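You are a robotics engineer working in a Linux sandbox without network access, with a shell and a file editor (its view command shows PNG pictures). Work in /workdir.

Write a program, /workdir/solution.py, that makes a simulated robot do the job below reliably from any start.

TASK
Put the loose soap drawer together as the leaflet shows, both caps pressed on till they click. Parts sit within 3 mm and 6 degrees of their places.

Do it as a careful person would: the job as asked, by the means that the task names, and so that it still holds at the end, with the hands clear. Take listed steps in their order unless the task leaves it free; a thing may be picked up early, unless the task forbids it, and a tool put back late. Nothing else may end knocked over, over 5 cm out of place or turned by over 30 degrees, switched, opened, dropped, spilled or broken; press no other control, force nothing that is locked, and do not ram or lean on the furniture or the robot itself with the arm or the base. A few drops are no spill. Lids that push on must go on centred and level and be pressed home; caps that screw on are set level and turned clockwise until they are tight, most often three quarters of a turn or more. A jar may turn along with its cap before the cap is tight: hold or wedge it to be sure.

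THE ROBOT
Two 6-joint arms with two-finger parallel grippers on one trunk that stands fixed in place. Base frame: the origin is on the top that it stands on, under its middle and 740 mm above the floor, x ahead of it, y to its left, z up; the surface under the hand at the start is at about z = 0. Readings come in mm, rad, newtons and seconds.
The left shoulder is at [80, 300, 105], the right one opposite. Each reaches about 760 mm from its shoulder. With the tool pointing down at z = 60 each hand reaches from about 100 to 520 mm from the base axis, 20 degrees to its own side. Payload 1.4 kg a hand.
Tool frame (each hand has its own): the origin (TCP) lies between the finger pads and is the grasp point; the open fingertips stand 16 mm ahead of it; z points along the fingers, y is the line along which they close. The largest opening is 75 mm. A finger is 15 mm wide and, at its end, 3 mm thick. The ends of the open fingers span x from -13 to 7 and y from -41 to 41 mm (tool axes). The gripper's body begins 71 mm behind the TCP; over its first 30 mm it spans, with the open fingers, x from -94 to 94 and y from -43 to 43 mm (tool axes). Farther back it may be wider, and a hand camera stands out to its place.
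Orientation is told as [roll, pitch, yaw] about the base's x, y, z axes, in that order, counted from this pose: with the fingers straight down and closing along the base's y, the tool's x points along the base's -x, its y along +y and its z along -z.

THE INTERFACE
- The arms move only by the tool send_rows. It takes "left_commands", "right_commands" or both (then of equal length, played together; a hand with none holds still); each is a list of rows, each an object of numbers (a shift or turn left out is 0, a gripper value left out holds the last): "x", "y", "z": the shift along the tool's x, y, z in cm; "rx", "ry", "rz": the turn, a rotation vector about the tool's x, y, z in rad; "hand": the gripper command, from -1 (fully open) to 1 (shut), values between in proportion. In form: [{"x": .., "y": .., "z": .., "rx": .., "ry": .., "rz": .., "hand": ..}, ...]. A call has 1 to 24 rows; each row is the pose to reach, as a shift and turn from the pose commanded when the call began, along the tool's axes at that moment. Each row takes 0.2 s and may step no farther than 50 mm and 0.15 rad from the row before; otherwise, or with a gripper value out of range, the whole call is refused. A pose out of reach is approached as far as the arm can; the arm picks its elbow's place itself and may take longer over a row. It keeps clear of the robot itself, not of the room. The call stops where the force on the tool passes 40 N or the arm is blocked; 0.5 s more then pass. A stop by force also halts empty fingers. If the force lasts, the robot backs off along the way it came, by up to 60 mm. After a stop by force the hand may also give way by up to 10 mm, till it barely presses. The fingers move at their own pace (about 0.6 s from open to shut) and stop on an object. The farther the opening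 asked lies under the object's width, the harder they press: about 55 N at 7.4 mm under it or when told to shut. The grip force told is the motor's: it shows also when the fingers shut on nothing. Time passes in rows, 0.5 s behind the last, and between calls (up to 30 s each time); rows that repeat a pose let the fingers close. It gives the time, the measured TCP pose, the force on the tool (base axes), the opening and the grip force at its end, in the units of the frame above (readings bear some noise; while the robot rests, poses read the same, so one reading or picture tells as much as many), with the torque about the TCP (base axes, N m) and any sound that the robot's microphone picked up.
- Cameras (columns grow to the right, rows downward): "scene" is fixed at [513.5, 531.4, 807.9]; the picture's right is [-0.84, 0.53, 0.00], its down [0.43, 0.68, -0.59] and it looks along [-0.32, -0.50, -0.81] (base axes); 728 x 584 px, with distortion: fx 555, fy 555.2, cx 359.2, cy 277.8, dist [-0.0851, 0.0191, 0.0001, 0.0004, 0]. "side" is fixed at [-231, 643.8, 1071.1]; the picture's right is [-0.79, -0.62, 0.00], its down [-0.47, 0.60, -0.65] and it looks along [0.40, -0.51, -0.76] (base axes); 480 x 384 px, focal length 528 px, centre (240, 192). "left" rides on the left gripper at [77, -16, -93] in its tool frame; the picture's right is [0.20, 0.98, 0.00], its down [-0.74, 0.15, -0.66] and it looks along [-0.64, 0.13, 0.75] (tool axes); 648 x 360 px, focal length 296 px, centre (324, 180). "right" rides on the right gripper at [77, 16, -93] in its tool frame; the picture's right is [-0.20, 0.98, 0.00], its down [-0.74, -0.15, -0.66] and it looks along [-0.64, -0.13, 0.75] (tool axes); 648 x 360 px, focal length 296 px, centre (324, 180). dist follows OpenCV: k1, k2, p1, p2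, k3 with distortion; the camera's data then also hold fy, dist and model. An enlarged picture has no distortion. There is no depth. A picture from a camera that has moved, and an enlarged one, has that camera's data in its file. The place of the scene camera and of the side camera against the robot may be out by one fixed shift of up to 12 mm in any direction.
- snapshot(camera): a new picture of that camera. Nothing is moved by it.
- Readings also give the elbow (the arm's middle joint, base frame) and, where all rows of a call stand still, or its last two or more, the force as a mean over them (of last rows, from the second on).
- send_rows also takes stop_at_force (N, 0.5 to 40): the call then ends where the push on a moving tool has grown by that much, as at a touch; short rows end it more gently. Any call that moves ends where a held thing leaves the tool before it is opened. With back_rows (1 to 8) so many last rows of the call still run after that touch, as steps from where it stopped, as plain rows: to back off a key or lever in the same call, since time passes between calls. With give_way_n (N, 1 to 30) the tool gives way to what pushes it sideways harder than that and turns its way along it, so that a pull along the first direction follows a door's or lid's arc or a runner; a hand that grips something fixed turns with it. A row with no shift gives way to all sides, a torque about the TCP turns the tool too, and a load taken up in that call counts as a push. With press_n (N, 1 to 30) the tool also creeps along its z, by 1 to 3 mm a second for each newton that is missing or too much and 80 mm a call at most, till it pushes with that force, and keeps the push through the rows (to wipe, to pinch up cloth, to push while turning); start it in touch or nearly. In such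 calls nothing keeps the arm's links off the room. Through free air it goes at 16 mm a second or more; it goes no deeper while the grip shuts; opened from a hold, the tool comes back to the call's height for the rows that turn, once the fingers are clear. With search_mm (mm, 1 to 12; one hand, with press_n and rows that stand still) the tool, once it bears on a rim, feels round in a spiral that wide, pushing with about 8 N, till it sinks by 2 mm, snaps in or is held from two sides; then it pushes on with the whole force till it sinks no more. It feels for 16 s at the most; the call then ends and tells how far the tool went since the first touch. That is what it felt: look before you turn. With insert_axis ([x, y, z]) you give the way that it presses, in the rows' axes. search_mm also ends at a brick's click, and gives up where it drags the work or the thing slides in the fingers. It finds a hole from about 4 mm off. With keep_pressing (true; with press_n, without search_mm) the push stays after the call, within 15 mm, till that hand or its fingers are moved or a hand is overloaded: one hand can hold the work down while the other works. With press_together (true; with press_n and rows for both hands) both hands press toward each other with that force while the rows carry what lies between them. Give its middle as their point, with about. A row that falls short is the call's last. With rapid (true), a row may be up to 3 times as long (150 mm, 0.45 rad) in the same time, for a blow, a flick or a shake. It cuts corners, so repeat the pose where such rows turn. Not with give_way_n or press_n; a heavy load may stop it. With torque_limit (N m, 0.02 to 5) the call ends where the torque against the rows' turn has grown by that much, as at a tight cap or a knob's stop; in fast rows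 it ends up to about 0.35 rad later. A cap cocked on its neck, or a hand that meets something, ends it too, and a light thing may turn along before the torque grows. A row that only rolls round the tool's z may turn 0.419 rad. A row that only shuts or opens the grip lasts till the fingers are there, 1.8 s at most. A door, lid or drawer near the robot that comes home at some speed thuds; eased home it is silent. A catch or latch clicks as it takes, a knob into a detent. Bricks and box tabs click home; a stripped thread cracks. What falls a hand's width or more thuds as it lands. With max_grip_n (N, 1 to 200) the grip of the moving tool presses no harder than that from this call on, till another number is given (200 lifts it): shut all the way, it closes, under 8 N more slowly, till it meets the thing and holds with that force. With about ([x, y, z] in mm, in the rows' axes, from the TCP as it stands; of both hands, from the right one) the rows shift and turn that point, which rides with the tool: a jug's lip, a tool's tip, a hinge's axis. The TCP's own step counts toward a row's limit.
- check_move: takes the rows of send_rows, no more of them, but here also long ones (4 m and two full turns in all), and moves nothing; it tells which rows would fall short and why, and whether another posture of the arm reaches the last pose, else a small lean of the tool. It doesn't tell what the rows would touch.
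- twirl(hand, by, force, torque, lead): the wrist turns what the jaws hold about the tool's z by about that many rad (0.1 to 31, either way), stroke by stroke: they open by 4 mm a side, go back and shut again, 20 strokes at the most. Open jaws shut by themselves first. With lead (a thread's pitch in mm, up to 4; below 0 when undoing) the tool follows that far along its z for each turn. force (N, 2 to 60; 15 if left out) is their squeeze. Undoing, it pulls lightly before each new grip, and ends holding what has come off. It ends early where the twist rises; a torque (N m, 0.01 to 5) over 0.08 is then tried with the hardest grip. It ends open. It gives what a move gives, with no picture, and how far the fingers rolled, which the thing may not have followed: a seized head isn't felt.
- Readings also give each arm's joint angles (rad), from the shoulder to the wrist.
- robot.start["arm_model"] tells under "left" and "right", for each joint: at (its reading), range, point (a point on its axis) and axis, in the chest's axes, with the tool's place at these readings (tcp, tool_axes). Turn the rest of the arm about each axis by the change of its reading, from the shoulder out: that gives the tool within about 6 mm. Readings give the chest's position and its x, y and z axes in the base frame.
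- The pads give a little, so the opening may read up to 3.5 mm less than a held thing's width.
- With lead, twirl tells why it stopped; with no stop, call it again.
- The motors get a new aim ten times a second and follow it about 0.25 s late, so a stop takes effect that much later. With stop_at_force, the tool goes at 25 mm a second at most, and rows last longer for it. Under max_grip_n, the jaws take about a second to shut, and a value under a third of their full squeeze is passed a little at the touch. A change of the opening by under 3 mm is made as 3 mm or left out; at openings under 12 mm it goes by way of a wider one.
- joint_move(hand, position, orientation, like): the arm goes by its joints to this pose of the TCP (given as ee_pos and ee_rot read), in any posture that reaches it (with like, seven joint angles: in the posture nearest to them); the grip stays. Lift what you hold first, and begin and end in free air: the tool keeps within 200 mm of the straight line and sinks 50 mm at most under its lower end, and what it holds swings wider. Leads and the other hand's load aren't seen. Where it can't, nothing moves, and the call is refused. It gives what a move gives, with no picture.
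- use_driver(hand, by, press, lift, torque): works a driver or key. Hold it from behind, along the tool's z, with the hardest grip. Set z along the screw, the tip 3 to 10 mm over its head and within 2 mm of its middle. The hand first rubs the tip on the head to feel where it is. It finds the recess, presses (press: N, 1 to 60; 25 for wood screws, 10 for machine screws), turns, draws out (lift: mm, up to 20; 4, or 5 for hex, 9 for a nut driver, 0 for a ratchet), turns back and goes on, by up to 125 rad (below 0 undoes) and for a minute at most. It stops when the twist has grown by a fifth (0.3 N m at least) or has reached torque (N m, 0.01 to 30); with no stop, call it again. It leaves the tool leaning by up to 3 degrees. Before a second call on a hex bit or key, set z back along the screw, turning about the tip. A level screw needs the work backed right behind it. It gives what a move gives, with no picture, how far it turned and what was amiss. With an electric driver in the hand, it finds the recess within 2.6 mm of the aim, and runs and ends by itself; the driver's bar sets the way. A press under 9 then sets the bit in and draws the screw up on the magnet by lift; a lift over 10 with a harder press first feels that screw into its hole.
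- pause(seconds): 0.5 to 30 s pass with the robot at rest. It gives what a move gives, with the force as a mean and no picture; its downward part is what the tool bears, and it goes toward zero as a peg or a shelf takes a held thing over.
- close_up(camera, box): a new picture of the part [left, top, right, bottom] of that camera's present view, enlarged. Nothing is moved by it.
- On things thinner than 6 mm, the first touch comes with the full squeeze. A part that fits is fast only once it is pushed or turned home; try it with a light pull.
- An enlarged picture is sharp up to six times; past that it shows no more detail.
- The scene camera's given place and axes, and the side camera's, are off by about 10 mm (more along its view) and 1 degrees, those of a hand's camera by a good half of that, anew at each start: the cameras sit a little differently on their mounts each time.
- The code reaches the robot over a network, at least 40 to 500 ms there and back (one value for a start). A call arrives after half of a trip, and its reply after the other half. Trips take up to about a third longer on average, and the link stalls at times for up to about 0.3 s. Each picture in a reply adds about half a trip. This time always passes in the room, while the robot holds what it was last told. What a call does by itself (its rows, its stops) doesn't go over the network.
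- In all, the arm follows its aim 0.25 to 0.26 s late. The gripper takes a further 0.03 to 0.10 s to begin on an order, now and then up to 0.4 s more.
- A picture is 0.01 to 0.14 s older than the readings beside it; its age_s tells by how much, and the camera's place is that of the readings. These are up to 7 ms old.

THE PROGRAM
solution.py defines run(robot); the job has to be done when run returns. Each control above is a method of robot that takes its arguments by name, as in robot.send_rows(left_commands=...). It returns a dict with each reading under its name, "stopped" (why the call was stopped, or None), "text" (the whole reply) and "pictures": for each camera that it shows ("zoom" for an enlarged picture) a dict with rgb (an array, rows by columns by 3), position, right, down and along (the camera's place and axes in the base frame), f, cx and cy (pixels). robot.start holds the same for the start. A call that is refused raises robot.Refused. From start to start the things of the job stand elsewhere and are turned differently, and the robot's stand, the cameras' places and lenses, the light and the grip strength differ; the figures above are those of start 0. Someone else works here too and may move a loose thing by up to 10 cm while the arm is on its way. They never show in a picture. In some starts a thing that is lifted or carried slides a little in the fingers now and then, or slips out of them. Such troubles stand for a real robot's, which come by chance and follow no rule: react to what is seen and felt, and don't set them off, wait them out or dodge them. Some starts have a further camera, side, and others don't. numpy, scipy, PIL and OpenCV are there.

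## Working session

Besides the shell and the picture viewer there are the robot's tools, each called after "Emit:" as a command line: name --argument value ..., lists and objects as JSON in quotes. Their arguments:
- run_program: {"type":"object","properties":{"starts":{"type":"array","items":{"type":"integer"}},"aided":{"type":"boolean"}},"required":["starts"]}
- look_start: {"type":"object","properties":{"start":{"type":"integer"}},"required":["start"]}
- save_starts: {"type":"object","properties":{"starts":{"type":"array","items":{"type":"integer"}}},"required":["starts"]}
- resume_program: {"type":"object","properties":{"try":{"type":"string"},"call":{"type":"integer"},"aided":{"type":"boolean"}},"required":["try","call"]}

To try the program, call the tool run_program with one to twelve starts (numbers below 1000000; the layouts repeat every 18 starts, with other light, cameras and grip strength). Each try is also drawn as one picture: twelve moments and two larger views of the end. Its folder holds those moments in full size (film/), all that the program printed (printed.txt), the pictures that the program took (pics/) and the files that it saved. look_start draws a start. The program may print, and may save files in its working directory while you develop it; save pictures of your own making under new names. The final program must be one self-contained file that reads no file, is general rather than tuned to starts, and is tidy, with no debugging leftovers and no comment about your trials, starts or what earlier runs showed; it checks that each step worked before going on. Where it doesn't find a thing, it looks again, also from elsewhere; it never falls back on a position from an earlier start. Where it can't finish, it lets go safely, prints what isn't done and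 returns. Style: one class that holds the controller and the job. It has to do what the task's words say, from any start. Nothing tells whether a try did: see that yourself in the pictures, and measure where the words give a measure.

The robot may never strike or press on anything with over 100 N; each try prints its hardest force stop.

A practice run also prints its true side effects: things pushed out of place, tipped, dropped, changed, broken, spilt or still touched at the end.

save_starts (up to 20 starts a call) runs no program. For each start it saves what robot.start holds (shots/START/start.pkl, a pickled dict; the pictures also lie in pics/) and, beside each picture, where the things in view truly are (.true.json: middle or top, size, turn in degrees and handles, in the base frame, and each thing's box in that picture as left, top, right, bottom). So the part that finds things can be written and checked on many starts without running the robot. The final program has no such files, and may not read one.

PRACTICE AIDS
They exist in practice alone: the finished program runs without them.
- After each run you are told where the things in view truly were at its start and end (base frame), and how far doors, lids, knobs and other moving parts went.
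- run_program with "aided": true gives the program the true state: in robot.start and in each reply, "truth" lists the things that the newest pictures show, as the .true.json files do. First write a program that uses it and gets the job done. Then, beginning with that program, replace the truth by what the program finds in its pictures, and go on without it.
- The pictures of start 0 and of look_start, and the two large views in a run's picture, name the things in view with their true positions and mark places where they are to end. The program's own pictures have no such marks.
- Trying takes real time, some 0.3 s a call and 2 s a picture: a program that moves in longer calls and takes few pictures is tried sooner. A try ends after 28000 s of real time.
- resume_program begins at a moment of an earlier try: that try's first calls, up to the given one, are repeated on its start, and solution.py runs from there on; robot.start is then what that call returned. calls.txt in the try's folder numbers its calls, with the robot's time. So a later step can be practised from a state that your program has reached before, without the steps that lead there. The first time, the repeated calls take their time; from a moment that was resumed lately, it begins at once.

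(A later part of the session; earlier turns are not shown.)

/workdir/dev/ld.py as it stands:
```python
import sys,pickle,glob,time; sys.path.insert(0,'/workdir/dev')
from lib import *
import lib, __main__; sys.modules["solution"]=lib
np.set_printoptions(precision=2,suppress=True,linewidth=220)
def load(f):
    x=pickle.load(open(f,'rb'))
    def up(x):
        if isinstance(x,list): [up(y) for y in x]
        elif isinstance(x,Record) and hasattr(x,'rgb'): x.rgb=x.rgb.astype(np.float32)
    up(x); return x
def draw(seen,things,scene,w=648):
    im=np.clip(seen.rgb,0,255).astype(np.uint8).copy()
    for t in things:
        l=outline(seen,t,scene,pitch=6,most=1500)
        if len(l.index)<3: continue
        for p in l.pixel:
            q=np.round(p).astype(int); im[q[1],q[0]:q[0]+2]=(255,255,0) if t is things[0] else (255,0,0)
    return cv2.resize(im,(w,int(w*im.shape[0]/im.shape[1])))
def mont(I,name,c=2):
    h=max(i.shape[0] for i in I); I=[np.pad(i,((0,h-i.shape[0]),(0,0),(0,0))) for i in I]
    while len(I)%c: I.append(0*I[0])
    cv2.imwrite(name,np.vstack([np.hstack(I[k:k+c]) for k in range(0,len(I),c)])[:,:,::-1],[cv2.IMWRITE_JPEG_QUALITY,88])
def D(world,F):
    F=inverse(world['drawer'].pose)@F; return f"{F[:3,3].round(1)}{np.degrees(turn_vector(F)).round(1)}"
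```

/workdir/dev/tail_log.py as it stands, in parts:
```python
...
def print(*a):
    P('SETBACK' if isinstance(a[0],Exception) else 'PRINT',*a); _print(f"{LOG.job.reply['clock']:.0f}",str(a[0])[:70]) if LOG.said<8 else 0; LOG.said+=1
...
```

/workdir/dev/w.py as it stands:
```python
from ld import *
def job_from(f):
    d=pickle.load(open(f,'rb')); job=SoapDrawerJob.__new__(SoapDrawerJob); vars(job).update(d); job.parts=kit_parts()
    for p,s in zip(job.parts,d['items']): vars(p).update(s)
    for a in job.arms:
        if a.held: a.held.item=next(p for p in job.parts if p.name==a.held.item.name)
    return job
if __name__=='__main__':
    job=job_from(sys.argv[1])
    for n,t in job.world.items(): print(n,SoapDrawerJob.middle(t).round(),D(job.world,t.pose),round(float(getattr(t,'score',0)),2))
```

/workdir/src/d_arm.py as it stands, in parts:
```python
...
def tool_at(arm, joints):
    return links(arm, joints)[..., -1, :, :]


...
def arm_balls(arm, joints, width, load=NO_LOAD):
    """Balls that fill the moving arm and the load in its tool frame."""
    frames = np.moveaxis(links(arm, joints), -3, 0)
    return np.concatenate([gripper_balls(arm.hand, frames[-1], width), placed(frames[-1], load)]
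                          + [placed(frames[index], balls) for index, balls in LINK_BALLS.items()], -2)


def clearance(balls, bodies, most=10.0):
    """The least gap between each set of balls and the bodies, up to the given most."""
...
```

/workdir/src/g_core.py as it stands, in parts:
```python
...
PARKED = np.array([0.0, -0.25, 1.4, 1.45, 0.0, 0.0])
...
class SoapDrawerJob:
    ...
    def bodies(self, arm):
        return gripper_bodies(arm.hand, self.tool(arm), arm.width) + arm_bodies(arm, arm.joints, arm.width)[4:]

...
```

View /workdir/start0/pics/000_scene.png

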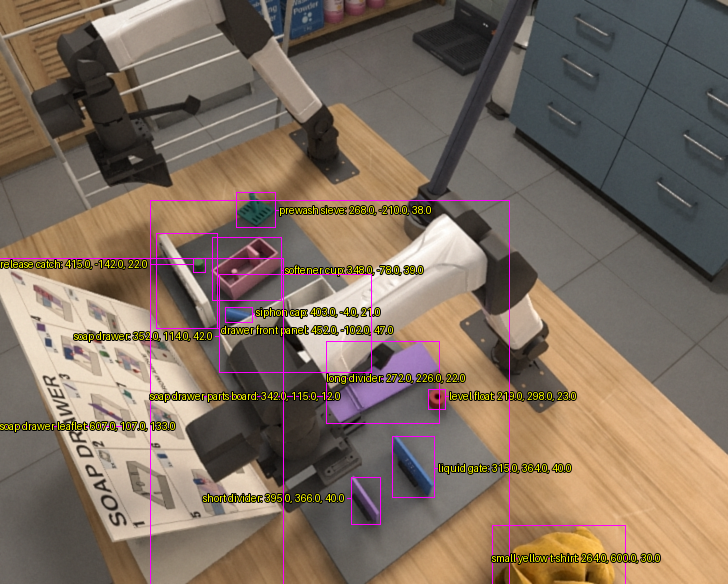

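```bash
cd /workdir && grep -vE "glide|TEXT" runs/020_start180/log.txt | cut -c1-200 | head -120
```

```text
  49.2#21 surveyed [('long d', 0.65), ('liquid', 0.59), ('short ', 0.65), ('soften', 0.85), ('siphon', 0.77), ('prewas', 0.72), ('releas', 0.79), ('level ', 0.86), ('front ', 0.77)]
  77.9#23   glance l 0.86/443 [ 0.5 -0.8  0.7]
  84.2#26   glance l 0.87/424 [ 0.4 -0.6  1. ]
  84.2#27   i1 long divider 0.74/278 lead 55
  84.2#27  inspected long divider [-75.1 140.9   7.3][85.1 -4.3 -3.7] 0.74 55.0
  84.2#27  drag
  89.4#29   glance l 0.83/402 [ 0.5 -0.2  0.8]
  93.9#31   push
 105.2#36   glance l 0.87/547 [-0.3 -0.4  0.3]
 116.4#40   glance l 0.86/315 [-0.3 -0.4  0.6]
 116.4#41   i2 long divider 0.65/362 lead 56
 116.4#41  inspected long divider [-74.8 139.6   7.5][84.9 -5.3 -5.3] 0.65 56.0
 116.4#41  drag
 127.0#44   glance l 0.82/557 [0.3 0.7 0.3]
 129.8#45   push
 144.1#51   glance l 0.85/355 [-0.1 -0.4 -0.4]
 156.2#55   glance l 0.89/263 [ 0.3 -0.   0.4]
 156.2#56   i3 long divider 0.71/402 lead 60
 156.2#56  inspected long divider [-75.3 139.3   7.5][85.4 -5.  -4.7] 0.71 60.0
 156.2#56  drag
 163.1#58   glance l 0.85/464 [0.2 0.1 0.6]
 167.5#60   push
 182.1#66   glance l 0.87/406 [-0.2  0.1 -0.5]
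 195.1#70   glance l 0.90/326 [0.1 0.1 0.9]
 195.1#71   i4 long divider 0.70/352 lead 61
 195.1#71  inspected long divider [-75.9 139.2   7.5][85.2 -4.8 -4.9] 0.7 61.0
 195.1#71  drag
 202.4#73   glance l 0.81/489 [-0.1 -0.1  0.1]
 206.9#75   push
 217.1#80   glance l 0.86/531 [-0.2 -0.1  0.5]
 233.1#84   glance l 0.83/360 [ 0.1 -1.   0.7]
 233.1#85   i5 long divider 0.71/412 lead 64
 233.1#85  inspected long divider [-77.7 138.8   7.8][85.  -4.7 -4.3] 0.71 64.0
 233.1#85  drag
 246.3#88   glance l 0.87/337 [0.9 0.7 0.5]
 250.8#90   push
 261.7#95   glance l 0.88/386 [-0.2  0.6  0. ]
 273.1#99   glance l 0.82/329 [-0.6 -0.7  0.4]
 273.1#100   i6 long divider 0.72/402 lead 70
 273.1#100  inspected long divider [-83.1 137.5  10.4][90.4 -8.2  0.3] 0.72 70.0
 273.1#100   way long divider left hand_over 7.3 
 273.1#100  take left long divider [-47.  13.  28.] [ 0.17 -0.98  0.  ] 55
 286.2#103   glance l 0.89/452 [-0.2 -0.2 -0.1]
 286.2#104   m7 le le  0.80/387 moved 0.9 [-83.1 137.6  10. ][90.1 -8.3  0.5] [0.84, 0.84]
 290.4#106   m8 le  0.76/281 moved 2.0 [-81.7 137.5   9.9][89.5 -7.8 -0.2] [0.79]
 296.6#109  got 54.0
 300.6#110   way long divider left hand_over 4.2 
 300.6#110  hand_over
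 307.8#111   take right long divider [ 3.  0. 52.] [ 0.5   0.   -0.87] 4
 311.5#114    m9  ri  0.79/382 moved 2.0 [-114.4 -115.3   71.5][36.9 23.2 -5.2] [0.8, 0.78]
 315.5#117    m10 ri  0.74/153 moved 2.2 [-113.4 -116.2   72.3][36.4 22.8 -5.2] [0.78]
 321.9#120   got 3.0
 321.9#120   let_go
 330.5#123   way long divider right insert 1.5 0.0
 330.5#123  insert
 334.4#125   glance r 0.85/328 [-0.5  0.7  0. ]
 341.1#127   glance l 0.86/277 [-0.7 -0.   1.8]
 341.1#131   m11 le sc le sc  0.86/868 moved 0.7 [-3.7 -7.8 70.7][ 0.8 -0.5  0.5] [0.82, 0.89, 0.82, 0.89]
 346.1#136   m12 le sc le sc  0.88/872 moved 0.8 [  0.5 -11.5  67.6][-0.1 -0.   0. ] [0.82, 0.9, 0.82, 0.9]
 346.1#136   lower
 364.9#144   let_go
 369.1#150   m13 ri le sc le  0.89/824 moved 1.0 [  0.6 -12.6   4.2][-0.2 -0.2  0.2] [0.84, 0.89, 0.89, 0.89]
 369.1#150   misfit long divider [0.2 0.7 0.3]
 369.1#150  SITS long divider [  0.5 -12.4   4.2][-0.1 -0.1  0.1]
 376.8#152   glance l 0.90/343 [-0.5 -0.6 -0. ]
 390.4#156   glance l 0.89/124 [-0.3 -0.7  0.4]
 390.4#157   i14 liquid gate 0.78/244 lead 26
 390.4#157  inspected liquid gate [-29.9 250.5  -0.1][ 0.2 -0.1  0. ] 0.78 26.0
 390.4#157   way liquid gate left insert 0.8 0.0
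 390.4#157  take left liquid gate [-0. -2. 53.] [ 0.    0.17 -0.98] 4
 396.0#159   glance l 0.95/125 [ 0.8 -0.2  0.4]
 396.0#160   m15 le le  0.86/196 moved 0.3 [-30.  250.2  -0.1][0.2 0.  0. ] [0.91, 0.91]
 399.9#162   m16 le  0.85/127 moved 0.3 [-30.  250.    0.1][ 0.2  0.1 -0. ] [0.9]
 405.9#165  got 3.0
 408.2#166   way liquid gate left insert 0.5 0.0
 408.2#166  insert
 416.2#168   forget liquid gate
 416.2#168   travel left the liquid gate has slipped from the left hand [-0.47  0.37  1.32  1.32 -0.15 -1.06] [-0.47  0.23  1.38  1.36 -0.15 -1.06] ["left joints allow a turn about the tool's z of: [0
 416.2#168  SETBACK the liquid gate has slipped from the left hand
 416.2#168  get_clear
 421.1#171   i17 liquid gate 0.84/68 lead 2
 426.5#173   glance l 0.86/588 [-0.5  0.5 -0.3]
 433.4#176   glance l 0.90/523 [ 0.7 -0.6 -0.4]
 433.4#177   i18 liquid gate 0.75/276 lead 6
 439.9#179   glance l 0.87/648 [ 0.2  0.1 -0.5]
 439.9#180   i19 liquid gate 0.74/349 lead 3
 447.1#182   glance r 0.88/449 [ 0.3 -0.6  0.7]
 447.1#183   i20 liquid gate 0.76/407 lead 8
 454.1#185   glance l 0.88/528 [ 0.2 -0.1  0.1]
 454.1#186   i21 liquid gate 0.75/567 lead 29
 454.1#186  inspected liquid gate [18.7 53.8  6.2][ 64.3 -72.6  64.3] 0.75 29.0
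 454.1#186  drag
 454.1#186  SETBACK the liquid gate cannot be reached
 454.1#186  get_clear
 461.4#188   glance l 0.87/589 [ 0.   0.9 -0.2]
 468.7#191   glance l 0.84/582 [ 0.7 -0.3 -0.4]
 468.7#192   i22 liquid gate 0.68/253 lead 14
 468.7#192  inspected liquid gate [19.9 53.6  6.8][ 65.3 -71.8  62.5] 0.68 14.0
 468.7#192  drag
 468.7#192  SETBACK the liquid gate cannot be reached
 468.7#192  get_clear
 478.1#195   glance l 0.86/560 [-0.2  0.4 -0.4]
 485.1#198   glance l 0.86/606 [ 0.7 -0.3 -0.6]
 485.1#199   i23 liquid gate 0.74/265 lead 17
 485.1#199  inspected liquid gate [18.7 53.7  6.1][ 64.3 -72.5  64.4] 0.74 17.0
 485.1#199  drag
 496.2#202   glance l 0.87/629 [-0.2  0.1 -0.6]
 500.7#204   push
 512.2#209   glance l 0.86/646 [-0.3  0.2 -0.4]
 521.3#213   glance l 0.90/612 [-1.3 -0.3  0.2]
 521.3#214   i24 liquid gate 0.50/162 lead 0
 527.5#216   glance l 0.89/397 [-0.7 -0.7 -0.3]
 527.5#217   i25 liquid gate 0.80/299 lead 19
 527.5#217  inspected liquid gate [16.9 53.2  6.1][ 64.9 -72.1  65.1] 0.8 19.0
 527.5#217  drag
 539.0#220   glance l 0.81/610 [-0.6 -0.2 -0.3]
 543.6#222   push
 552.9#227   glance l 0.85/604 [-0.6 -0.3 -0.3]
 562.5#231   glance l 0.90/607 [0.1 1.4 0. ]
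 562.5#232   i26 liquid gate 0.76/184 lead 7
```

```bash
cd /workdir && awk '$1+0>498 && $1+0<760' runs/020_start182/log.txt | grep -vE "glide|TEXT" | cut -c1-200 | head -70; ls runs/020_start182/*.pkl
```

```text
 498.9#280   m39 ri sc  0.79/147 moved 0.5 [-57.3 -43.5   3.9][   0.2   -0.2 -179.8] [0.81, 0.7]
 498.9#280   misfit prewash sieve [-0.1  0.4  0.3]
 498.9#280  SITS prewash sieve [-57.4 -43.5   3.9][-0.  -0.   0.2]
 504.8#282   glance r 0.96/100 [1.1 1.2 0. ]
 510.5#285   glance r 0.74/399 [-0.3  0.4  0. ]
 510.5#286   i40 release catch 0.53/176 lead 19
 516.8#288   glance r 0.92/240 [1.3 0.  0.3]
 516.8#289   i41 release catch 0.53/264 lead 23
 523.8#291   glance r 0.95/122 [0.1 0.7 0.1]
 523.8#292   i42 release catch 0.50/355 lead 42
 528.8#294   glance r 0.93/127 [ 0.4 -0.4  0.1]
 528.8#295   i43 release catch 0.48/443 lead 44
 528.8#295   forget release catch
 528.8#295  SETBACK the release catch is not as it seemed
 528.8#295  get_clear
 546.3#302   look_about ['release catch']
 550.1#304    glance r 0.95/130 [-0.3 -0.5  0.1]
 553.5#306    glance r 0.98/111 [-0.1  0.3 -0. ]
 553.5#306   i44 release catch 0.50/155 lead 9
 553.5#306   look_about ['release catch']
 559.5#308    glance r 0.84/158 [-0.1  0.  -0. ]
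 563.9#310    glance r 0.93/102 [-0.2  0.8  0.1]
 563.9#310   i45 release catch 0.49/207 lead 15
 563.9#310   look_about ['release catch']
 567.7#312    glance r 0.85/140 [ 0.5 -0.   0.4]
 570.8#314    glance r 0.86/214 [ 0.1  1.3 -0.6]
 570.8#314   look_about ['release catch']
 575.4#316    glance r 0.80/538 [ 0.1  0.  -0.1]
 590.7#321    glance l 0.82/752 [-0.6  0.2 -0.3]
 590.7#321   look_about ['release catch']
 594.6#323    glance l 0.82/706 [-1.9 -1.1  0.1]
 606.5#327    glance r 0.88/553 [ 0.7 -0.2 -0.6]
 606.5#327   look_about ['release catch']
 618.0#331    glance l 0.86/697 [-0.2  0.2  0. ]
 621.7#333    glance l 0.83/513 [ 0.1 -0.2 -0.3]
 621.7#333   look_about ['release catch']
 633.9#337    glance r 0.71/695 [ 0.4 -0.9  0. ]
 643.5#340    glance l 0.86/537 [-0.   0.2  0.3]
 643.5#340   look_about ['release catch']
 648.5#342    glance l 0.80/708 [-0.2  0.7 -0. ]
 648.5#342  SETBACK not found: release catch
 648.5#342  get_clear
 656.3#346   look_about ['release catch']
 660.1#348    glance r 0.94/119 [-0.2 -0.1  0.5]
 664.1#350    glance r 0.79/399 [-0.8 -0.2 -0.1]
 664.1#350   i46 release catch 0.51/158 lead 15
 667.9#352   glance r 0.80/262 [-0.  -0.2  0.4]
 675.4#356   glance r 1.02/61 [-0.1  0.2 -0.1]
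 675.4#357   i47 release catch 0.52/173 lead 21
 682.0#359   glance r 0.87/36 [-0.  0.  0.]
 682.0#360   i48 release catch 0.46/264 lead 24
 688.6#362   glance r 0.94/232 [ 1.3  0.9 -0.1]
 688.6#363   i49 release catch 0.47/349 lead 42
 693.5#365   glance r 0.91/241 [-0.2  0.6  0.3]
 693.5#366   i50 release catch 0.48/438 lead 51
 693.5#366   forget release catch
 693.5#366  SETBACK the release catch is not as it seemed
 693.5#366  get_clear
 705.0#371   look_about ['release catch']
 709.8#373    glance r 0.96/142 [0.  0.  0.1]
 713.2#375    glance r 0.96/153 [-0.1 -0.2  0.3]
 713.2#375   i51 release catch 0.57/150 lead 15
 717.3#377   glance r 0.99/135 [-0.2  0.6  0.3]
 727.1#381   glance r 1.03/62 [-0.4  0.4 -0.1]
 727.1#382   i52 release catch 0.50/171 lead 18
 732.6#384   glance r 0.98/106 [-0.4 -0.8  0.1]
 732.6#385   i53 release catch 0.49/262 lead 29
 741.5#388   glance r 0.94/254 [ 1.  -0.3  0.4]
 741.5#389   i54 release catch 0.52/348 lead 44
 746.8#391   glance r 0.91/287 [ 0.4  0.  -0. ]
runs/020_start182/bw110.pkl
runs/020_start182/bw119.pkl
runs/020_start182/bw153.pkl
runs/020_start182/bw164.pkl
runs/020_start182/bw196.pkl
runs/020_start182/bw205.pkl
runs/020_start182/bw220.pkl
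runs/020_start182/bw249.pkl
runs/020_start182/bw260.pkl
runs/020_start182/bw34.pkl
runs/020_start182/bw44.pkl
runs/020_start182/bw554.pkl
runs/020_start182/bw563.pkl
runs/020_start182/bw592.pkl
runs/020_start182/bw602.pkl
runs/020_start182/bw628.pkl
runs/020_start182/bw640.pkl
runs/020_start182/bw650.pkl
runs/020_start182/bw72.pkl
runs/020_start182/bw81.pkl
runs/020_start182/ck_front.pkl
runs/020_start182/ck_level.pkl
runs/020_start182/ck_liquid.pkl
runs/020_start182/ck_long.pkl
runs/020_start182/ck_prewash.pkl
runs/020_start182/ck_release.pkl
runs/020_start182/ck_short.pkl
runs/020_start182/ck_siphon.pkl
runs/020_start182/ck_softener.pkl
runs/020_start182/fp21.pkl
runs/020_start182/fp302.pkl
runs/020_start182/fp346.pkl
runs/020_start182/fp371.pkl
runs/020_start182/fp397.pkl
runs/020_start182/fp421.pkl
runs/020_start182/fp445.pkl
runs/020_start182/fp469.pkl
runs/020_start182/fp493.pkl
runs/020_start182/fp518.pkl
runs/020_start182/fp543.pkl
```

View /workdir/runs/020_start182/m43.jpg

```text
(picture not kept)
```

```bash
cd /workdir && awk '$1+0>84 && $1+0<140' runs/020_start180/log.txt | cut -c1-260; echo; awk '$1+0>102 && $1+0<190' runs/020_start185/log.txt | cut -c1-260
```

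```text
  84.2#26   glance l 0.87/424 [ 0.4 -0.6  1. ]
  84.2#27   i1 long divider 0.74/278 lead 55
  84.2#27  inspected long divider [-75.1 140.9   7.3][85.1 -4.3 -3.7] 0.74 55.0
  84.2#27  drag
  89.4#29   glance l 0.83/402 [ 0.5 -0.2  0.8]
  92.2#30   glide l [ 0.4 -1.6  0.6] [-0.  -0.4  0.2] F [ 0.  -1.1  0.3]  {'stop_at_force': 10} 
  93.9#31   glide l [ 0.1 -1.  -0.3] [-0.  -0.1  0.2] F [1.1 1.1 0. ]   
  93.9#31   push
  95.6#32    glide l [ 1.4  1.1 -7.2] [ 0.  -0.3  0.1] F [-0.6  0.7  1.3]  {'pace': 2.5, 'touching': True, 'stop_at_force': 4} stopped in row 5 (left hand): the force on the tool changed by as much
  98.7#33   glide l [-27.1   1.3  -3.5] [-0.   6.2 -1.5] F [-0.9 -0.2  4.9]  {'touching': True, 'stop_at_force': 15} stopped in row 11 (left hand): the force on the tool changed by as muc
 101.1#34   glide l [ 2.8 -0.7  0.7] [-0.2 -1.   0.1] F [-0.2  0.1 -0.4]   
 105.2#36   glance l 0.87/547 [-0.3 -0.4  0.3]
 116.4#40   glance l 0.86/315 [-0.3 -0.4  0.6]
 116.4#41   i2 long divider 0.65/362 lead 56
 116.4#41  inspected long divider [-74.8 139.6   7.5][84.9 -5.3 -5.3] 0.65 56.0
 116.4#41  drag
 127.0#44   glance l 0.82/557 [0.3 0.7 0.3]
 129.8#45   glide l [-0.2 -0.2  1.1] [-0.2  0.1 -0.2] F [-0.4  0.1 -0.2]  {'stop_at_force': 10} 
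 129.8#45   push
 131.7#46    glide l [ 0.4  1.3 -5.9] [ 0.1 -0.2 -0.1] F [0.1 0.9 3.7]  {'pace': 2.5, 'touching': True, 'stop_at_force': 4} stopped in row 5 (left hand): the force on the tool changed by as much
 133.5#47   glide l [  0.5 -30.8  -4. ] [-2.6 -0.2 -0.2] F [0.9 1.2 4. ]  {'touching': True, 'stop_at_force': 15} stopped in row 5 (left hand): the force on the tool changed by as much
 135.7#48   glide l [ 0.8 -0.4  1.4] [ 0.1 -0.   0.1] F [-0.3 -0.5 -1.2]   

 102.8#36  glide l [-0.  -0.2 -0.5] [ 0.2 -0.2  0.1] F [-0.9 -0.1 -0.8] [-10.5 145.3  19.7][-0.   0.1 -0.2] {'pace': 5, 'stop_at_force': 25} 
 102.8#36   way long divider left insert 1.0 0.0
 102.8#36  insert
 106.5#37   forget long divider
 106.5#37   travel left the long divider has slipped from the left hand [-0.77  0.61  0.97  1.4   0.24  0.89] [-0.77  0.62  0.97  1.4   0.25  0.9 ] ["left joints allow a turn about the tool's z of: [3.142, -1.047]", 'stopped in row 15 (left hand): the held thi
 106.5#37  SETBACK the long divider has slipped from the left hand
 106.5#37  get_clear
 110.6#40   i4 long divider 0.78/65 lead 15
 116.1#42   glance r 0.87/471 [-0.3  0.4 -0. ]
 124.4#46   glance r 0.83/436 [-0.3  0.1  0.5]
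 124.4#47   i5 long divider 0.81/377 lead 49
 124.4#47  inspected long divider [-13.2  -9.2  35.2][ 89.5  15.6 -13.3] 0.81 49.0
 124.4#47  drag
 131.6#49   glance r 0.87/320 [ 0.2 -0.5  0.2]
 134.5#50   glide r [ 0.6  0.4 -0.2] [ 0.2 -0.2 -0.4] F [-0.7 -0.4 -0.4]  {'stop_at_force': 10} 
 136.1#51   glide r [ 0.3  0.5 -1.4] [ 0.3  0.  -0.2] F [ 0.6 -0.6  0.5]   
 137.8#52   glide r [ 0.7  0.5 -0.4] [ 0.1 -0.1 -0.1] F [-1.4 -1.   0.7]   
 137.8#52   push
 139.2#53    glide r [ -0.5  -0.8 -10.3] [-0.2  0.1 -0.1] F [-1.8 -2.3 -1.2]  {'pace': 2.5, 'touching': True, 'stop_at_force': 4} stopped in row 3 (right hand): the force on the tool changed by as muc
 142.5#54   glide r [-9.4 -3.6 -3.4] [-1.1  2.2  1. ] F [ 3.8 -1.5  8.5]  {'touching': True, 'stop_at_force': 15} 
 144.9#55   glide r [1.6 1.7 1.2] [ 0.2 -1.   0.1] F [-0.3 -0.5 -0.5]   
 149.1#57   glance r 0.83/450 [-0.3  0.1 -0.4]
 156.5#60   glance r 0.87/477 [-0.6  0.7  0.2]
 156.5#61   i6 long divider 0.83/330 lead 61
 156.5#61  inspected long divider [-17.9  16.5  35.7][ 89.2  15.  -14.9] 0.83 61.0
 156.5#61   misfit long divider [ 4.1 17.9 91.7]
 156.5#61  misfit long divider [ 4.1 17.9 91.7]
 156.5#61   way long divider left hand_over 5.3 
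 156.5#61  take left long divider [-50.  12.  28.] [ 0.5  -0.87  0.  ] 55
 170.2#65   glance l 0.85/493 [-0.5  0.1  0. ]
 170.2#66   m7 le le  0.85/457 moved 1.4 [-18.5  16.   36.6][ 89.1  15.  -15.1] [0.85, 0.85]
 174.3#67   glide l [-0.1 -0.6  0.7] [-0.1 -0.6  0.1] F [-1.3  0.7 -0.1]  {'stop_at_force': 10} 
 174.3#68   m8 le  0.85/282 moved 0.3 [-18.7  16.1  36.6][ 89.   15.1 -15.2] [0.86]
 176.6#69   glide l [ 0.6 -0.5  0.6] [-0.1 -0.1  0.1] F [ 0.4 -0.4 -0.1]   
 178.7#70   glide l [-0.2 -1.1 -0.6] [ 0.  -0.1  0.1] F [-0.7 -0.1  0.2]  {'stop_at_force': 10} 
 180.3#71  got 53.8
 182.6#72  glide l [ 0.4 -1.7  1.3] [-0.3 -0.2  0.1] F [-0.6  0.4 -1.6] [-18.8  19.5  53.4][ 89.4  15.2 -15.2] {'pace': 5, 'stop_at_force': 25} 
 182.6#72   way long divider left hand_over 3.2 
 182.6#72  hand_over
 186.4#73   travel left the left arm fell short [-0.69  0.28  1.67  0.7  -0.44  1.  ] [-0.68  0.28  1.67  0.82 -0.38  1.04] ["left joints allow a turn about the tool's z of: [3.142, -1.047]"]
 186.4#73  SETBACK the left arm fell short
 186.4#73  get_clear
 189.2#74   glide l [ -6.3  14.8 -12.6] [5.8 3.7 3. ] F [ 0.2 -0.4 -1.3] [-36.4 -44.6 105.5][ 51.   16.6 -25.5] {'pace': 5, 'stop_at_force': 25} 
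 189.2#74   way long divider left hand_over 3.2 
 189.2#74  hand_over
```

```bash
cd /workdir && awk '$1+0>825' runs/020_start185/log.txt | cut -c1-220
```

```text
 826.2#406    glide l [ 0.2 -0.8  2.2] [-0.5 -0.4  0.1] F [-0.3  0.7 -0.5]   
 826.2#409   m58 le sc si  0.89/230 moved 0.5 [-29.7  32.3   3.9][  0.3   0.1 -45. ] [0.74, 0.74, 0.8]
 826.2#409   misfit level float [-0.1  0.4  0.3]
 826.2#409  SITS level float [-29.7  32.2   3.9][ 0. -0.  0.]
 832.0#411   glance r 1.02/83 [-0.3  1.  -0.5]
 837.9#414   glance r 0.87/301 [ 0.1 -0.7  0.5]
 837.9#415   i59 front panel 0.92/180 lead 15
 837.9#415  inspected front panel [  97.3 -219.9    0. ][ 0.1 -0.1  0.2] 0.92 15.0
 837.9#415   way front panel right insert 2.2 0.0
 837.9#415  take right front panel [-6. 23. 69.] [ 0.    0.17 -0.98] 16.8
 849.3#418   glance r 0.84/430 [-0.8 -0.2  0.2]
 849.3#419   m60 ri ri  0.88/294 moved 1.6 [  97.3 -219.8    0.2][-0.6  0.3  0.3] [0.87, 0.87]
 853.8#420   glide r [ 0.9 -0.4  0.8] [ 0.1 -0.2 -0.1] F [-1.9 -0.1 -0.6]  {'stop_at_force': 10} 
 853.8#421   m61 ri  0.87/169 moved 7.2 [  96.7 -220.7   -1. ][ 2.1 -0.3 -0.4] [0.89]
 853.8#421  SETBACK the front panel has moved
 853.8#421  get_clear
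 857.1#422   glide l [-0.6 -0.5  2.5] [-0.4 -0.5  0.1] F [-1.3 -0.3 -0.8]  {'stop_at_force': 15} 
 859.4#423   glide r [-19.4  -6.4  -0.3] [-1.3  4.2  0. ] F [-2.8 -0.7 -1.2]  {'stop_at_force': 15} 
 863.4#424   travel right the right arm fell short [0.11 0.1  1.72 0.8  0.16 0.62] [0.11 0.11 1.68 0.89 0.15 0.63] ["right joints allow a turn about the tool's z of: [2.793, -1.396]"]
 863.4#424  SETBACK the right arm fell short
 863.4#424  get_clear
 867.2#426   glance r 1.00/87 [-0.   0.6 -0.4]
 873.4#429   glance r 0.97/84 [-0.5  1.  -0.1]
 873.4#430   i62 front panel 0.92/274 lead 36
 873.4#430  inspected front panel [  97.1 -220.     0.3][-0.1  0.1 -0.1] 0.92 36.0
 873.4#430   way front panel right insert 3.3 0.0
 873.4#430  take right front panel [-6. -2. 72.] [ 0.    0.17 -0.98] 16.8
 884.4#433   glance r 0.83/405 [-0.4 -1.  -0.1]
 884.4#434   m63 ri ri  0.89/314 moved 1.4 [  97.2 -219.9    0.3][-0.7  0.2  0.2] [0.87, 0.87]
 888.8#435   glide r [-2.1  0.9 -0.4] [0.1 0.2 0.1] F [-2.4 -1.2 -0.7]  {'stop_at_force': 10} 
 888.8#436   m64 ri  0.83/165 moved 7.4 [  96.6 -221.    -0.9][ 2.2 -0.1 -0.4] [0.86]
 888.8#436  SETBACK the front panel has moved
 888.8#436  get_clear
 891.8#437   glide r [-18.   -5.1  -0.8] [-1.1  4.3 -0.1] F [-3.7  0.3 -1.8]  {'stop_at_force': 15} 
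 894.6#438   travel right the right arm fell short [0.24 0.21 1.55 0.95 0.06 1.41] [0.24 0.22 1.52 1.04 0.06 1.41] ["right joints allow a turn about the tool's z of: [3.665, -0.524]"]
 894.6#438  SETBACK the right arm fell short
 894.6#438  get_clear
 897.6#440   glance r 0.83/536 [0.1 0.9 0.1]
 904.2#443   glance r 1.00/80 [-0.  -0.3  0.2]
 904.2#444   i65 front panel 0.96/205 lead 3
 909.9#446   glance r 0.92/145 [ 0.6 -0.2 -1. ]
 909.9#447   i66 front panel 0.97/321 lead 5
 915.0#449   glance r 0.85/290 [-0.3  1.2 -0.6]
 915.0#450   i67 front panel 0.97/436 lead 3
 925.4#453   glance l 0.74/711 [-0.9 -1.3 -0.7]
 925.4#454   i68 front panel 0.93/704 lead 31
 925.4#454  inspected front panel [  97.1 -220.     0.1][-0.1 -0.4 -0.1] 0.93 31.0
 925.4#454   way front panel right insert 4.2 0.0
 925.4#454  take right front panel [-6. -5. 68.] [ 0.    0.5  -0.87] 16.8
 933.5#456   glance r 0.81/368 [-0.4  0.2  0.8]
 933.5#457   m69 ri ri  0.91/366 moved 1.4 [  97.5 -219.9    0.8][ 0.2 -0.1  0.2] [0.86, 0.86]
 938.2#458   glide r [ 0.8  0.9 -0.5] [-0.2 -0.3  0. ] F [-3.  -0.1 -0.1]  {'stop_at_force': 10} 
 938.2#459   m70 ri  0.96/234 moved 0.8 [  97.3 -220.2    0.9][-0.2 -0.1  0.1] [0.87]
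 940.6#460   glide r [-1.7 -0.2 -1.1] [-0.3  0.1 -0.1] F [ 0.6 -0.5  0.5]   
 942.3#461   glide r [-0.  -0.1  1.4] [ 0.  -0.1 -0.2] F [ 1.3  0.1 -1. ]   
 944.3#462   glide r [0.  0.  1.3] [-0.  -0.  -0.3] F [ 2.6 -0.3  0.7]  {'stop_at_force': 10} 
 945.9#463  got 16.8
 948.2#464  glide r [-0.3 -0.6  0. ] [-0.   0.1 -0.2] F [-2.5 -0.2 -1.6] [  98.6 -219.7   18.9][-0.2 -0.3  0.3] {'pace': 5, 'stop_at_force': 25} 
 948.2#464   way front panel right insert 3.4 0.0
 948.2#464  insert
 960.0#468   glance r 0.81/422 [ 0.3  0.3 -0.4]
 964.8#470   glance l 0.88/429 [ 0.1 -0.5  0.5]
 964.8#474   m71 le ri le sc  0.82/784 moved 3.6 [-96.6   1.4  74.4][ 0.   0.7 -0. ] [0.85, 0.95, 0.85, 0.78]
 970.0#475   glide r [-0.2  0.6  0.8] [0.3 0.1 0.2] F [0.2 1.2 0. ] [-95.2  -1.   66.1][-0.3 -0.  -0.2] {'stop_at_force': 10} 
 970.0#479   m72 le ri le sc  0.78/810 moved 0.4 [-95.3  -1.1  66.5][-0.3  0.1 -0.3] [0.78, 0.96, 0.78, 0.78]
 970.0#479   lower
 974.5#480    glide r [0.4 0.8 1. ] [ 0.  -0.1  0. ] F [ 0.4  1.6 -0.6] [-96.   -0.8  61.5][-0.   0.1 -0. ] {'stop_at_force': 8} 
 976.1#481    glide r [0.3 1.  1.4] [ 0.  -0.2  0.1] F [-0.7  1.  -0.4] [-96.   -1.   61.1][-0.   0.2 -0.1] {'stop_at_force': 8} 
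 977.8#482    glide r [0.5 1.  1.4] [ 0.1 -0.1 -0. ] F [ 0.2 -0.4 -0.8] [-96.1  -1.   61.1][-0.1  0.1  0. ] {'stop_at_force': 8} 
 979.4#483    glide r [0.2 1.2 1.5] [ 0.2 -0.1  0.2] F [ 0.  -1.  -0.7] [-95.9  -1.3  61. ][-0.1  0.2 -0.2] {'stop_at_force': 8} 
 981.0#484    glide r [ 0.7 -0.1  0.3] [ 0.1  0.1 -0.1] F [-1.  -1.2 -1.7] [-95.9   0.1  62.2][-0.1 -0.   0.1] {'stop_at_force': 8} 
 983.3#485    glide r [-0.6  0.7 -0.5] [-0.   0.1  0.1] F [-0.1  1.2 -0.2] [-94.7  -0.8  55.5][-0.  -0.1 -0.1] {'touching': True, 'stop_at_force': 8} 
 984.9#486    glide r [-0.   0.6  0.4] [-0.1 -0.1  0.1] F [-0.9 -0.3 -1.7] [-95.5  -0.5  56.6][ 0.1  0.1 -0.1] {'stop_at_force': 8} 
 987.2#487    glide r [-0.5 -0.1 -0.6] [ 0.  -0.2 -0.1] F [ 0.1  0.9 -0.5] [-95.    0.   50.1][-0.   0.2  0.1] {'touching': True, 'stop_at_force': 8} 
 990.6#488    glide r [  0.2  -0.4 -10.1] [-0.1  0.1  0. ] F [-1.3 -0.9 -1.1] [-95.4   0.5  10.1][ 0.1 -0.1 -0. ] {'touching': True, 'stop_at_force': 8} stopped in row 13 (right hand): the force on the tool changed by as
 992.2#489    glide r [-0.7  0.3  1. ] [-0.  -0.   0.1] F [-1.1  0.4 -1.2] [-94.7   0.1  13.1][ 0.1 -0.1 -0.1]  
 992.2#493    m73 le ri le sc  0.84/785 moved 1.4 [-94.5  -0.7  12.5][-0.3  0.1  0.2] [0.86, 0.91, 0.86, 0.79]
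 997.1#494    glide r [ 0.1 -0.6 -2.2] [ 0.1 -0.  -0. ] F [ 0.1 -1.9  3.1] [-95.4   0.5   2.2][-0.1  0.1  0. ] {'touching': True, 'stop_at_force': 10} 
 997.1#494   let_go
1001.2#496    glide r [-0.9 -1.9 -0.9] [-0.3  0.2 -0.2] F [-0.1 -0.2 -0.3]   
1001.2#500   m74 le ri si le  0.83/634 moved 2.4 [-95.1   0.4   2.2][ 0.1 -0.2  0.2] [0.8, 0.85, 0.96, 0.8]
1001.2#500   misfit front panel [2.2 0.4 0.3]
1001.2#500  misfit front panel [2.2 0.4 0.3]
1001.2#500  press
1015.4#504   glance r 0.81/657 [-0.2 -0.   0.7]
1018.5#505   glide r [-0.5 -1.4 -0.5] [-0.2 -0.3 -0.2] F [-0.6 -0.2  0.7]  {'stop_at_force': 10} 
1020.1#506   glide r [-0.3 -0.1  0.4] [-0.1 -0.   0. ] F [-0.6  0.1  0. ]   
1020.1#506   push
1022.1#507    glide r [  0.   -0.6 -14.7] [-0.4  0.1 -0.1] F [-1.5 -0.5 -0.8]  {'pace': 2.5, 'touching': True, 'stop_at_force': 12} stopped in row 6 (right hand): the force on the tool changed by as muc
1024.4#508   glide r [-0.5  0.3  1.3] [ 0.4  0.1 -0. ] F [-0.4 -1.4 -1.2]   
1028.4#510   glance r 0.84/473 [-0.2  0.1 -0.3]
1034.4#513   glance r 0.80/538 [-0.8  0.2  0.3]
1034.4#514   i75 front panel 0.97/299 lead 8
1042.4#516   glance r 0.80/661 [-0.  -0.1  0.1]
1042.4#517   i76 front panel 0.93/433 lead 7
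1049.1#519   glance r 0.87/448 [ 0.7 -0.4  0.3]
1049.1#520   i77 front panel 0.94/563 lead 3
1056.6#522   glance l 0.82/679 [0.4 0.7 0.6]
1056.6#523   i78 front panel 0.93/641 lead 16
1056.6#523  inspected front panel [-94.9   0.4   1.8][ 0.1 -0.3  0.1] 0.93 16.0
1056.6#523   misfit front panel [1.8 0.4 0.3]
1056.6#523  SITS front panel [-94.8   0.3   1.1][ 0.  -0.1  0.1]
1056.6#523  check_all
1066.0#525   glance l 0.78/813 [-0.3 -0.4 -0.6]
1072.1#528   glance r 0.81/816 [-0.6  0.6  0.1]
1072.1#529 checked []
1083.0#531 PRINT The soap drawer is put together.
```

```bash
cd /workdir && cat dev/tail_p.py | head -40; echo ----; cat dev/tail_f.py | head -30; echo ----; cat dev/pl1.py; echo; grep -E "SETBACK|travel| way " runs/020_start183/log.txt | tail -22 | cut -c1-420 | head -12; ls runs/020_start183/*.pkl runs/020_start186/*.pkl | tr '\n' ' '
```

```text
def rows_for(base,tools):
    moves=inverse(base)@tools
    return [dict(zip(("x","y","z","rx","ry","rz"),np.r_[m[:3,3]/10,turn_vector(m)].tolist())) for m in moves]
def run(robot):
    job=begin(robot); rng=np.random.default_rng(int(abs(robot.start['left_ee_pos'][2])*1000)+int(time.time()))
    out=[]
    while len(out)<450:
        arm=job.arms[len(out)%2]; base=job.read_tool(arm.hand)
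        j=rng.uniform([-1.3,-1.2,1.9,0.2,-1.1,-2.0],[1.3,0.7,2.9,1.5,1.1,2.0])
        t=tool_at(arm.nominal,j)
        if not (15<t[2,3]<260 and t[2,2]<-0.45): continue
        n=Record(**vars(arm.nominal),hand=arm.hand)
        c=float(clearance(gripper_balls(arm.hand,t,75),arm_bodies(n,j,0)[4:6],200))
        if not -35<c<45 or (c>15 and rng.random()<0.6): continue
        r=robot.check_move(**{arm.hand+'_commands':rows_for(base,t[None])})
        out.append((arm.hand,j,r['text']))
    pickle.dump(out,open('probe.pkl','wb'))
----
def run(robot):
    job=begin(robot); rng=np.random.default_rng(1); log=[]
    for arm,sd in zip(job.arms,(1,-1)):
        N=arm.nominal; S=Record(C=job.read_tool(arm.hand),q=arm.joints.copy())
        def go(qs,tag):
            T=tool_at(N,np.array(qs)); mv=inverse(S.C)@T
            rows=[dict(zip(("x","y","z","rx","ry","rz"),np.r_[m[:3,3]/10,turn_vector(m)].tolist())) for m in mv]
            q0=arm.joints
            job.note(robot.send_rows(**{arm.hand+'_commands':rows})); S.C=T[-1]; S.q=np.array(qs[-1])
            log.append((arm.hand,tag,q0,S.q,arm.joints,job.reply['stopped']))
            if np.abs(S.q-arm.joints).max()>0.05: P(S.q,arm.joints,job.reply['text'])
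        for n in range(12):
            while True:
                T=pose(rng.uniform([230,0,125],[470,330,150])*[1,sd,1],turn(np.r_[rng.normal(size=2)*0.35,0])@turn(rng.uniform(-1.8,1.8)*EZ)@DOWN); q=joints_for(N,T)
                if leeway(q)>0.1 and slant(T)<2.5 and arm_balls(N and arm,q,75)[:,2].min()>95: break
            go(np.linspace(S.q,q,24)[1:],-1)
            for k in range(10):
                s=rng.choice([-1,1],6); want=arm.joints+s*rng.uniform(0.002,0.008,6)
                go([want+s*FRICTION]*4,n)
        go(np.linspace(S.q,PARKED,24)[1:],-1)
    pickle.dump(log,open('data.pkl','wb'))
----
from ld import *
for s,ck in ((3,'ck_level'),(4,'ck_level')):
    d=pickle.load(open(f'../runs/017_start{s}/{ck}.pkl','rb')); job=SoapDrawerJob.__new__(SoapDrawerJob); vars(job).update(d); job.parts=kit_parts()
    for item in job.parts[7:]:
        t=time.time(); thing,obstacles=job.world[item.name],job.scene(item.name)+[OUTSIDE]
        costs=[pick_costs(arm,item,thing.pose,obstacles) for arm in job.arms]
        print(s,item.name,thing.pose[:3,3],[c.min() for c in costs])
        w=job.best_way(item,[(arm,item.grips,item.widths,c.min(1)) for arm,c in zip(job.arms,costs)],1.5)
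        print('  ',w.cost,w.arm.hand,w.step.__name__,item.grips[w.index][:3,2:].T,time.time()-t)

 637.1#359   way level float right insert 3.9 0.0
 642.6#363  SETBACK the right hand has met something on its way to the level float
 654.8#370   way level float right insert 5.6 0.0
 659.4#371   travel right the right arm was stopped on its way: stopped in row 13 (left hand): the arm was blocked (arm near the other arm); the commanded pose is now the measured one [1.39 0.77 1.02 0.81 0.19 0.32] [1.36 0.76 1.01 0.87 0.23 0.56] ["right joints allow a turn about the tool's z of: [2.618, -1.396]", 'stops so far: 4', 'stopped in row 13 (left hand): the arm was blocked (arm near the other arm); the co
 659.4#371  SETBACK the right arm was stopped on its way: stopped in row 13 (left hand): the arm was blocked (arm near the other arm); the commanded pose is now the measured one
 661.9#372   way level float right insert 5.9 0.0
 664.6#373   travel right the right arm fell short [ 1.46  0.76  1.02  0.8  -0.1  -0.21] [1.43 0.73 1.02 0.84 0.   0.04] ['right hand out of reach, approached as far as the arm can: row 8 (row 8: the arm would meet the other arm; short by 9.0 mm and 0.14 rad)', "right joints allow a turn about the tool's z of: [2.094, 0.0]", 'stops so far: 4']
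 664.6#373  SETBACK the right arm fell short
 668.6#375   way level float right insert 5.4 0.0
 670.7#376   travel right the right arm fell short [ 1.5   0.81  0.92  0.9  -0.24 -0.47] [ 1.47  0.74  0.98  0.89 -0.12 -0.24] ['right hand out of reach, approached as far as the arm can: row 5 (row 5: the arm would meet the other arm; short by 6.0 mm and 0.07 rad)', "right joints allow a turn about the tool's z of: [1.745, 0.0]", 'stops so far: 4']
 670.7#376  SETBACK the right arm fell short
 674.7#378   way level float right insert 7.0 3.0
runs/020_start183/bw110.pkl runs/020_start183/bw119.pkl runs/020_start183/bw150.pkl runs/020_start183/bw159.pkl runs/020_start183/bw196.pkl runs/020_start183/bw206.pkl runs/020_start183/bw234.pkl runs/020_start183/bw244.pkl runs/020_start183/bw275.pkl runs/020_start183/bw28.pkl runs/020_start183/bw286.pkl runs/020_start183/bw322.pkl runs/020_start183/bw324.pkl runs/020_start183/bw336.pkl runs/020_start183/bw338.pkl runs/020_start183/bw351.pkl runs/020_start183/bw353.pkl runs/020_start183/bw356.pkl runs/020_start183/bw359.pkl runs/020_start183/bw37.pkl runs/020_start183/bw370.pkl runs/020_start183/bw372.pkl runs/020_start183/bw375.pkl runs/020_start183/bw378.pkl runs/020_start183/bw382.pkl runs/020_start183/bw385.pkl runs/020_start183/bw396.pkl runs/020_start183/bw68.pkl runs/020_start183/bw79.pkl runs/020_start183/ck_level.pkl runs/020_start183/ck_liquid.pkl runs/020_start183/ck_long.pkl runs/020_start183/ck_prewash.pkl runs/020_start183/ck_release.pkl runs/020_start183/ck_short.pkl runs/020_start183/ck_siphon.pkl runs/020_start183/ck_softener.pkl runs/020_start183/fp21.pkl runs/020_start186/bw27.pkl runs/020_start186/bw36.pkl runs/020_start186/bw73.pkl runs/020_start186/ck_liquid.pkl runs/020_start186/ck_long.pkl runs/020_start186/fp21.pkl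 
```

```bash
cd /workdir/dev && grep -E "travel right" ../runs/020_start183/log.txt | sed -E 's/.*(\[[-0-9. ]+\]) (\[[-0-9. ]+\]).*/\2/' > /tmp/j.txt; cat > t.py <<'E'
from w import *
job=job_from('../runs/020_start183/bw375.pkl'); L,R=job.arms
print(L.joints,R.joints,L.base[:3,3],R.base[:3,3])
for l in open('/tmp/j.txt'):
    j=np.array(l.strip()[1:-1].split(),float)
    b=arm_balls(R,j,38)
    print(j,[round(float(clearance(b,[t],200)),0) for t in job.bodies(L)], tool_at(R,j)[:3,3])
print(tool_at(L,PARKED)[:3,3],arm_balls(L,PARKED,75)[:,:3].min(0),arm_balls(L,PARKED,75)[:,:3].max(0))
E
python3 t.py; awk '$1+0>560 && $1+0<640' ../runs/020_start183/log.txt | cut -c1-250 | head -60
```

```text
[ 0.01 -0.24  1.31  1.49 -0.01 -0.01] [ 1.43  0.68  1.02  0.91 -0.    0.03] [ 72.42 301.7  103.08] [  69.79 -301.72  103.54]
[ 1.43  0.62  1.11  0.8  -0.06 -0.14] [95.0, 85.0, 106.0, 30.0, 25.0, 16.0, 56.0, 133.0] [144.07 210.67 105.02]
[ 1.41  0.66  1.19  0.69  0.09 -0.1 ] [95.0, 95.0, 114.0, 39.0, 5.0, 1.0, 85.0, 153.0] [133.1  217.88  68.03]
[1.38 0.75 1.05 0.83 0.19 0.58] [83.0, 82.0, 105.0, 28.0, -0.0, 5.0, 88.0, 142.0] [161.34 218.39  59.17]
[1.42 0.71 1.07 0.82 0.04 0.15] [94.0, 92.0, 111.0, 40.0, 2.0, -6.0, 75.0, 144.0] [146.47 213.31  71.65]
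[1.41 0.7  1.08 0.8  0.08 0.13] [89.0, 88.0, 106.0, 34.0, 7.0, -4.0, 76.0, 141.0] [144.55 216.09  74.99]
[1.36 0.76 1.01 0.87 0.23 0.56] [75.0, 71.0, 95.0, 30.0, 7.0, 8.0, 88.0, 134.0] [164.17 216.89  64.56]
[1.43 0.73 1.02 0.84 0.   0.04] [95.0, 94.0, 111.0, 35.0, 1.0, -8.0, 68.0, 141.0] [143.76 219.39  76.24]
[ 1.47  0.74  0.98  0.89 -0.12 -0.24] [106.0, 106.0, 125.0, 44.0, -0.0, -6.0, 54.0, 148.0] [130.19 219.33  80.81]
[ 1.45  0.71  1.03  0.85 -0.04 -0.09] [101.0, 99.0, 117.0, 36.0, 4.0, -8.0, 59.0, 144.0] [133.66 216.84  82.21]
[ 1.43  0.71  1.05  0.83  0.01 -0.01] [95.0, 94.0, 112.0, 39.0, 4.0, -5.0, 68.0, 143.0] [139.41 216.1   77.21]
[ 1.46  0.63  1.11  0.78 -0.09 -0.14] [99.0, 98.0, 117.0, 44.0, 14.0, 1.0, 50.0, 142.0] [134.12 216.52 101.78]
[298.07 299.61 280.72] [ 23.76 243.95 228.91] [353.03 359.68 513.18]
 564.5#321   glance l 0.79/115 [ 0.8 -0.8  0.5]
 564.5#322   i44 level float 0.96/226 lead inf
 564.5#322  inspected level float [-198.4  199.   -11.8][  0.1   0.3 -16.7] 0.96 inf
 564.5#322   way level float right insert 2.7 0.0
 564.5#322  take right level float [-0. -5. 22.] [ 0.    0.5  -0.87] 24.0
 570.9#324   TEXT ['stops so far: 1']
 575.7#324   travel right the right arm was stopped on its way: stopped in row 22 (left hand): the arm was blocked (arm near the other arm); the commanded pose is now the measured one [ 1.45  0.74  1.08  0.75 -0.05 -0.13] [ 1.43  0.62  1.11  0.8  -0.
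 575.7#324  SETBACK the right arm was stopped on its way: stopped in row 22 (left hand): the arm was blocked (arm near the other arm); the commanded pose is now the measured one
 575.7#324  get_clear
 575.7#324   way level float right insert 3.2 0.0
 575.7#324  take right level float [ 1. -5. 25.] [-0.13  0.48 -0.87] 24.0
 575.7#325   TEXT ['stops so far: 1']
 578.0#326   glance r 0.93/181 [-1.7  0.  -0.6]
 578.0#327   m45 ri ri  0.97/167 moved 0.6 [-198.5  198.4  -11.8][  0.1   0.1 -16.7] [0.91, 0.91]
 578.0#328    TEXT ['stops so far: 1']
 579.4#328   glide r [  2.3  22.4 -34.3] [ 0.5 -0.2  3. ] F [-1.  -0.3  0. ]  {'stop_at_force': 10} 
 579.4#328  SETBACK the right hand has met something on its way to the level float
 579.4#328  get_clear
 579.4#329    TEXT ['stops so far: 1']
 580.5#329   glide l [-5.   0.   5.2] [-0.   0.6  0. ] F [-0.6 -0.1 -1.4]  {'stop_at_force': 15} 
 580.5#330    TEXT ['stops so far: 1']
 583.2#330   glide r [0.7 4.5 1.2] [ 0.8 -0.1  0.2] F [ 0.2  1.1 -0.1]  {'stop_at_force': 15} 
 583.2#331   TEXT ['stops so far: 1']
 586.8#332   glance r 0.87/243 [-0.9  0.1 -1.5]
 586.8#334   TEXT ['stops so far: 1']
 590.9#335   glance r 0.91/180 [ 1.3 -0.8 -1.3]
 590.9#336   i46 level float 0.93/220 lead inf
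 590.9#336  inspected level float [-198.   198.1  -11.7][  0.1   0.1 -16.7] 0.93 inf
 590.9#336   way level float right insert 3.1 0.0
 590.9#336  take right level float [ 1. -5. 22.] [-0.13  0.48 -0.87] 24.0
 590.9#337   TEXT ['stops so far: 2']
 595.4#337   travel right the right arm was stopped on its way: stopped in row 12 (left hand): the arm was blocked (arm near the other arm); the commanded pose is now the measured one [1.41 0.73 1.09 0.75 0.1  0.13] [ 1.41  0.66  1.19  0.69  0.09 -0.
 595.4#337  SETBACK the right arm was stopped on its way: stopped in row 12 (left hand): the arm was blocked (arm near the other arm); the commanded pose is now the measured one
 595.4#337  get_clear
 595.4#338    TEXT ['stops so far: 2']
 597.9#338   glide r [ 1.1 -3.5 -2.3] [-1.1 -0.3  0.6] F [ 0.2  2.6 -0.2]  {'stop_at_force': 15} 
 597.9#338   way level float right insert 3.9 0.0
 597.9#338  take right level float [-0. -5. 25.] [ 0.    0.5  -0.87] 24.0
 597.9#339   TEXT ['stops so far: 2']
 600.1#340   glance r 0.88/233 [ 0.6 -0.3  0.3]
 600.1#341   m47 ri ri  0.96/166 moved 0.8 [-198.7  198.3  -11.6][ -0.    0.  -16.7] [0.87, 0.87]
 600.1#342    TEXT ['stops so far: 2']
 601.6#342   glide r [  1.8  20.5 -33.4] [-0.9 -1.4  0.1] F [-0.9 -3.  -0.6]  {'stop_at_force': 10} 
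 601.6#342  SETBACK the right hand has met something on its way to the level float
 601.6#342  get_clear
 601.6#343    TEXT ['stops so far: 2']
 603.0#343   glide l [-3.3 -0.3  0.9] [-0.   0.7 -0.1] F [ 0.1 -0.6 -0.5]  {'stop_at_force': 15} 
 603.0#344    TEXT ['stops so far: 2']
 605.8#344   glide r [-0.6  7.   1. ] [ 1.7 -0.6  0.3] F [0.2 1.3 0.1]  {'stop_at_force': 15} 
 605.8#345   TEXT ['stops so far: 2']
 609.2#346   glance r 0.86/147 [-1.   0.2 -1.1]
 609.2#348   TEXT ['stops so far: 2']
 615.9#349   TEXT ['stops so far: 2']
 617.7#350   glance r 1.01/64 [-0.2  0.   0.2]
 617.7#351   i48 level float 0.97/212 lead inf
 617.7#351  inspected level float [-197.9  198.6  -11.5][  0.    0.1 -16.7] 0.97 inf
 617.7#351   way level float right insert 3.0 0.0
 617.7#351  take right level float [ 1. -5. 22.] [-0.13  0.48 -0.87] 24.0
 617.7#352   TEXT ['stops so far: 3']
 622.7#352   travel right the right arm was stopped on its way: stopped in row 15 (left hand): the arm was blocked (arm near the other arm); the commanded pose is now the measured one [1.41 0.74 1.07 0.76 0.1  0.13] [1.38 0.75 1.05 0.83 0.19 0.58] ["
```

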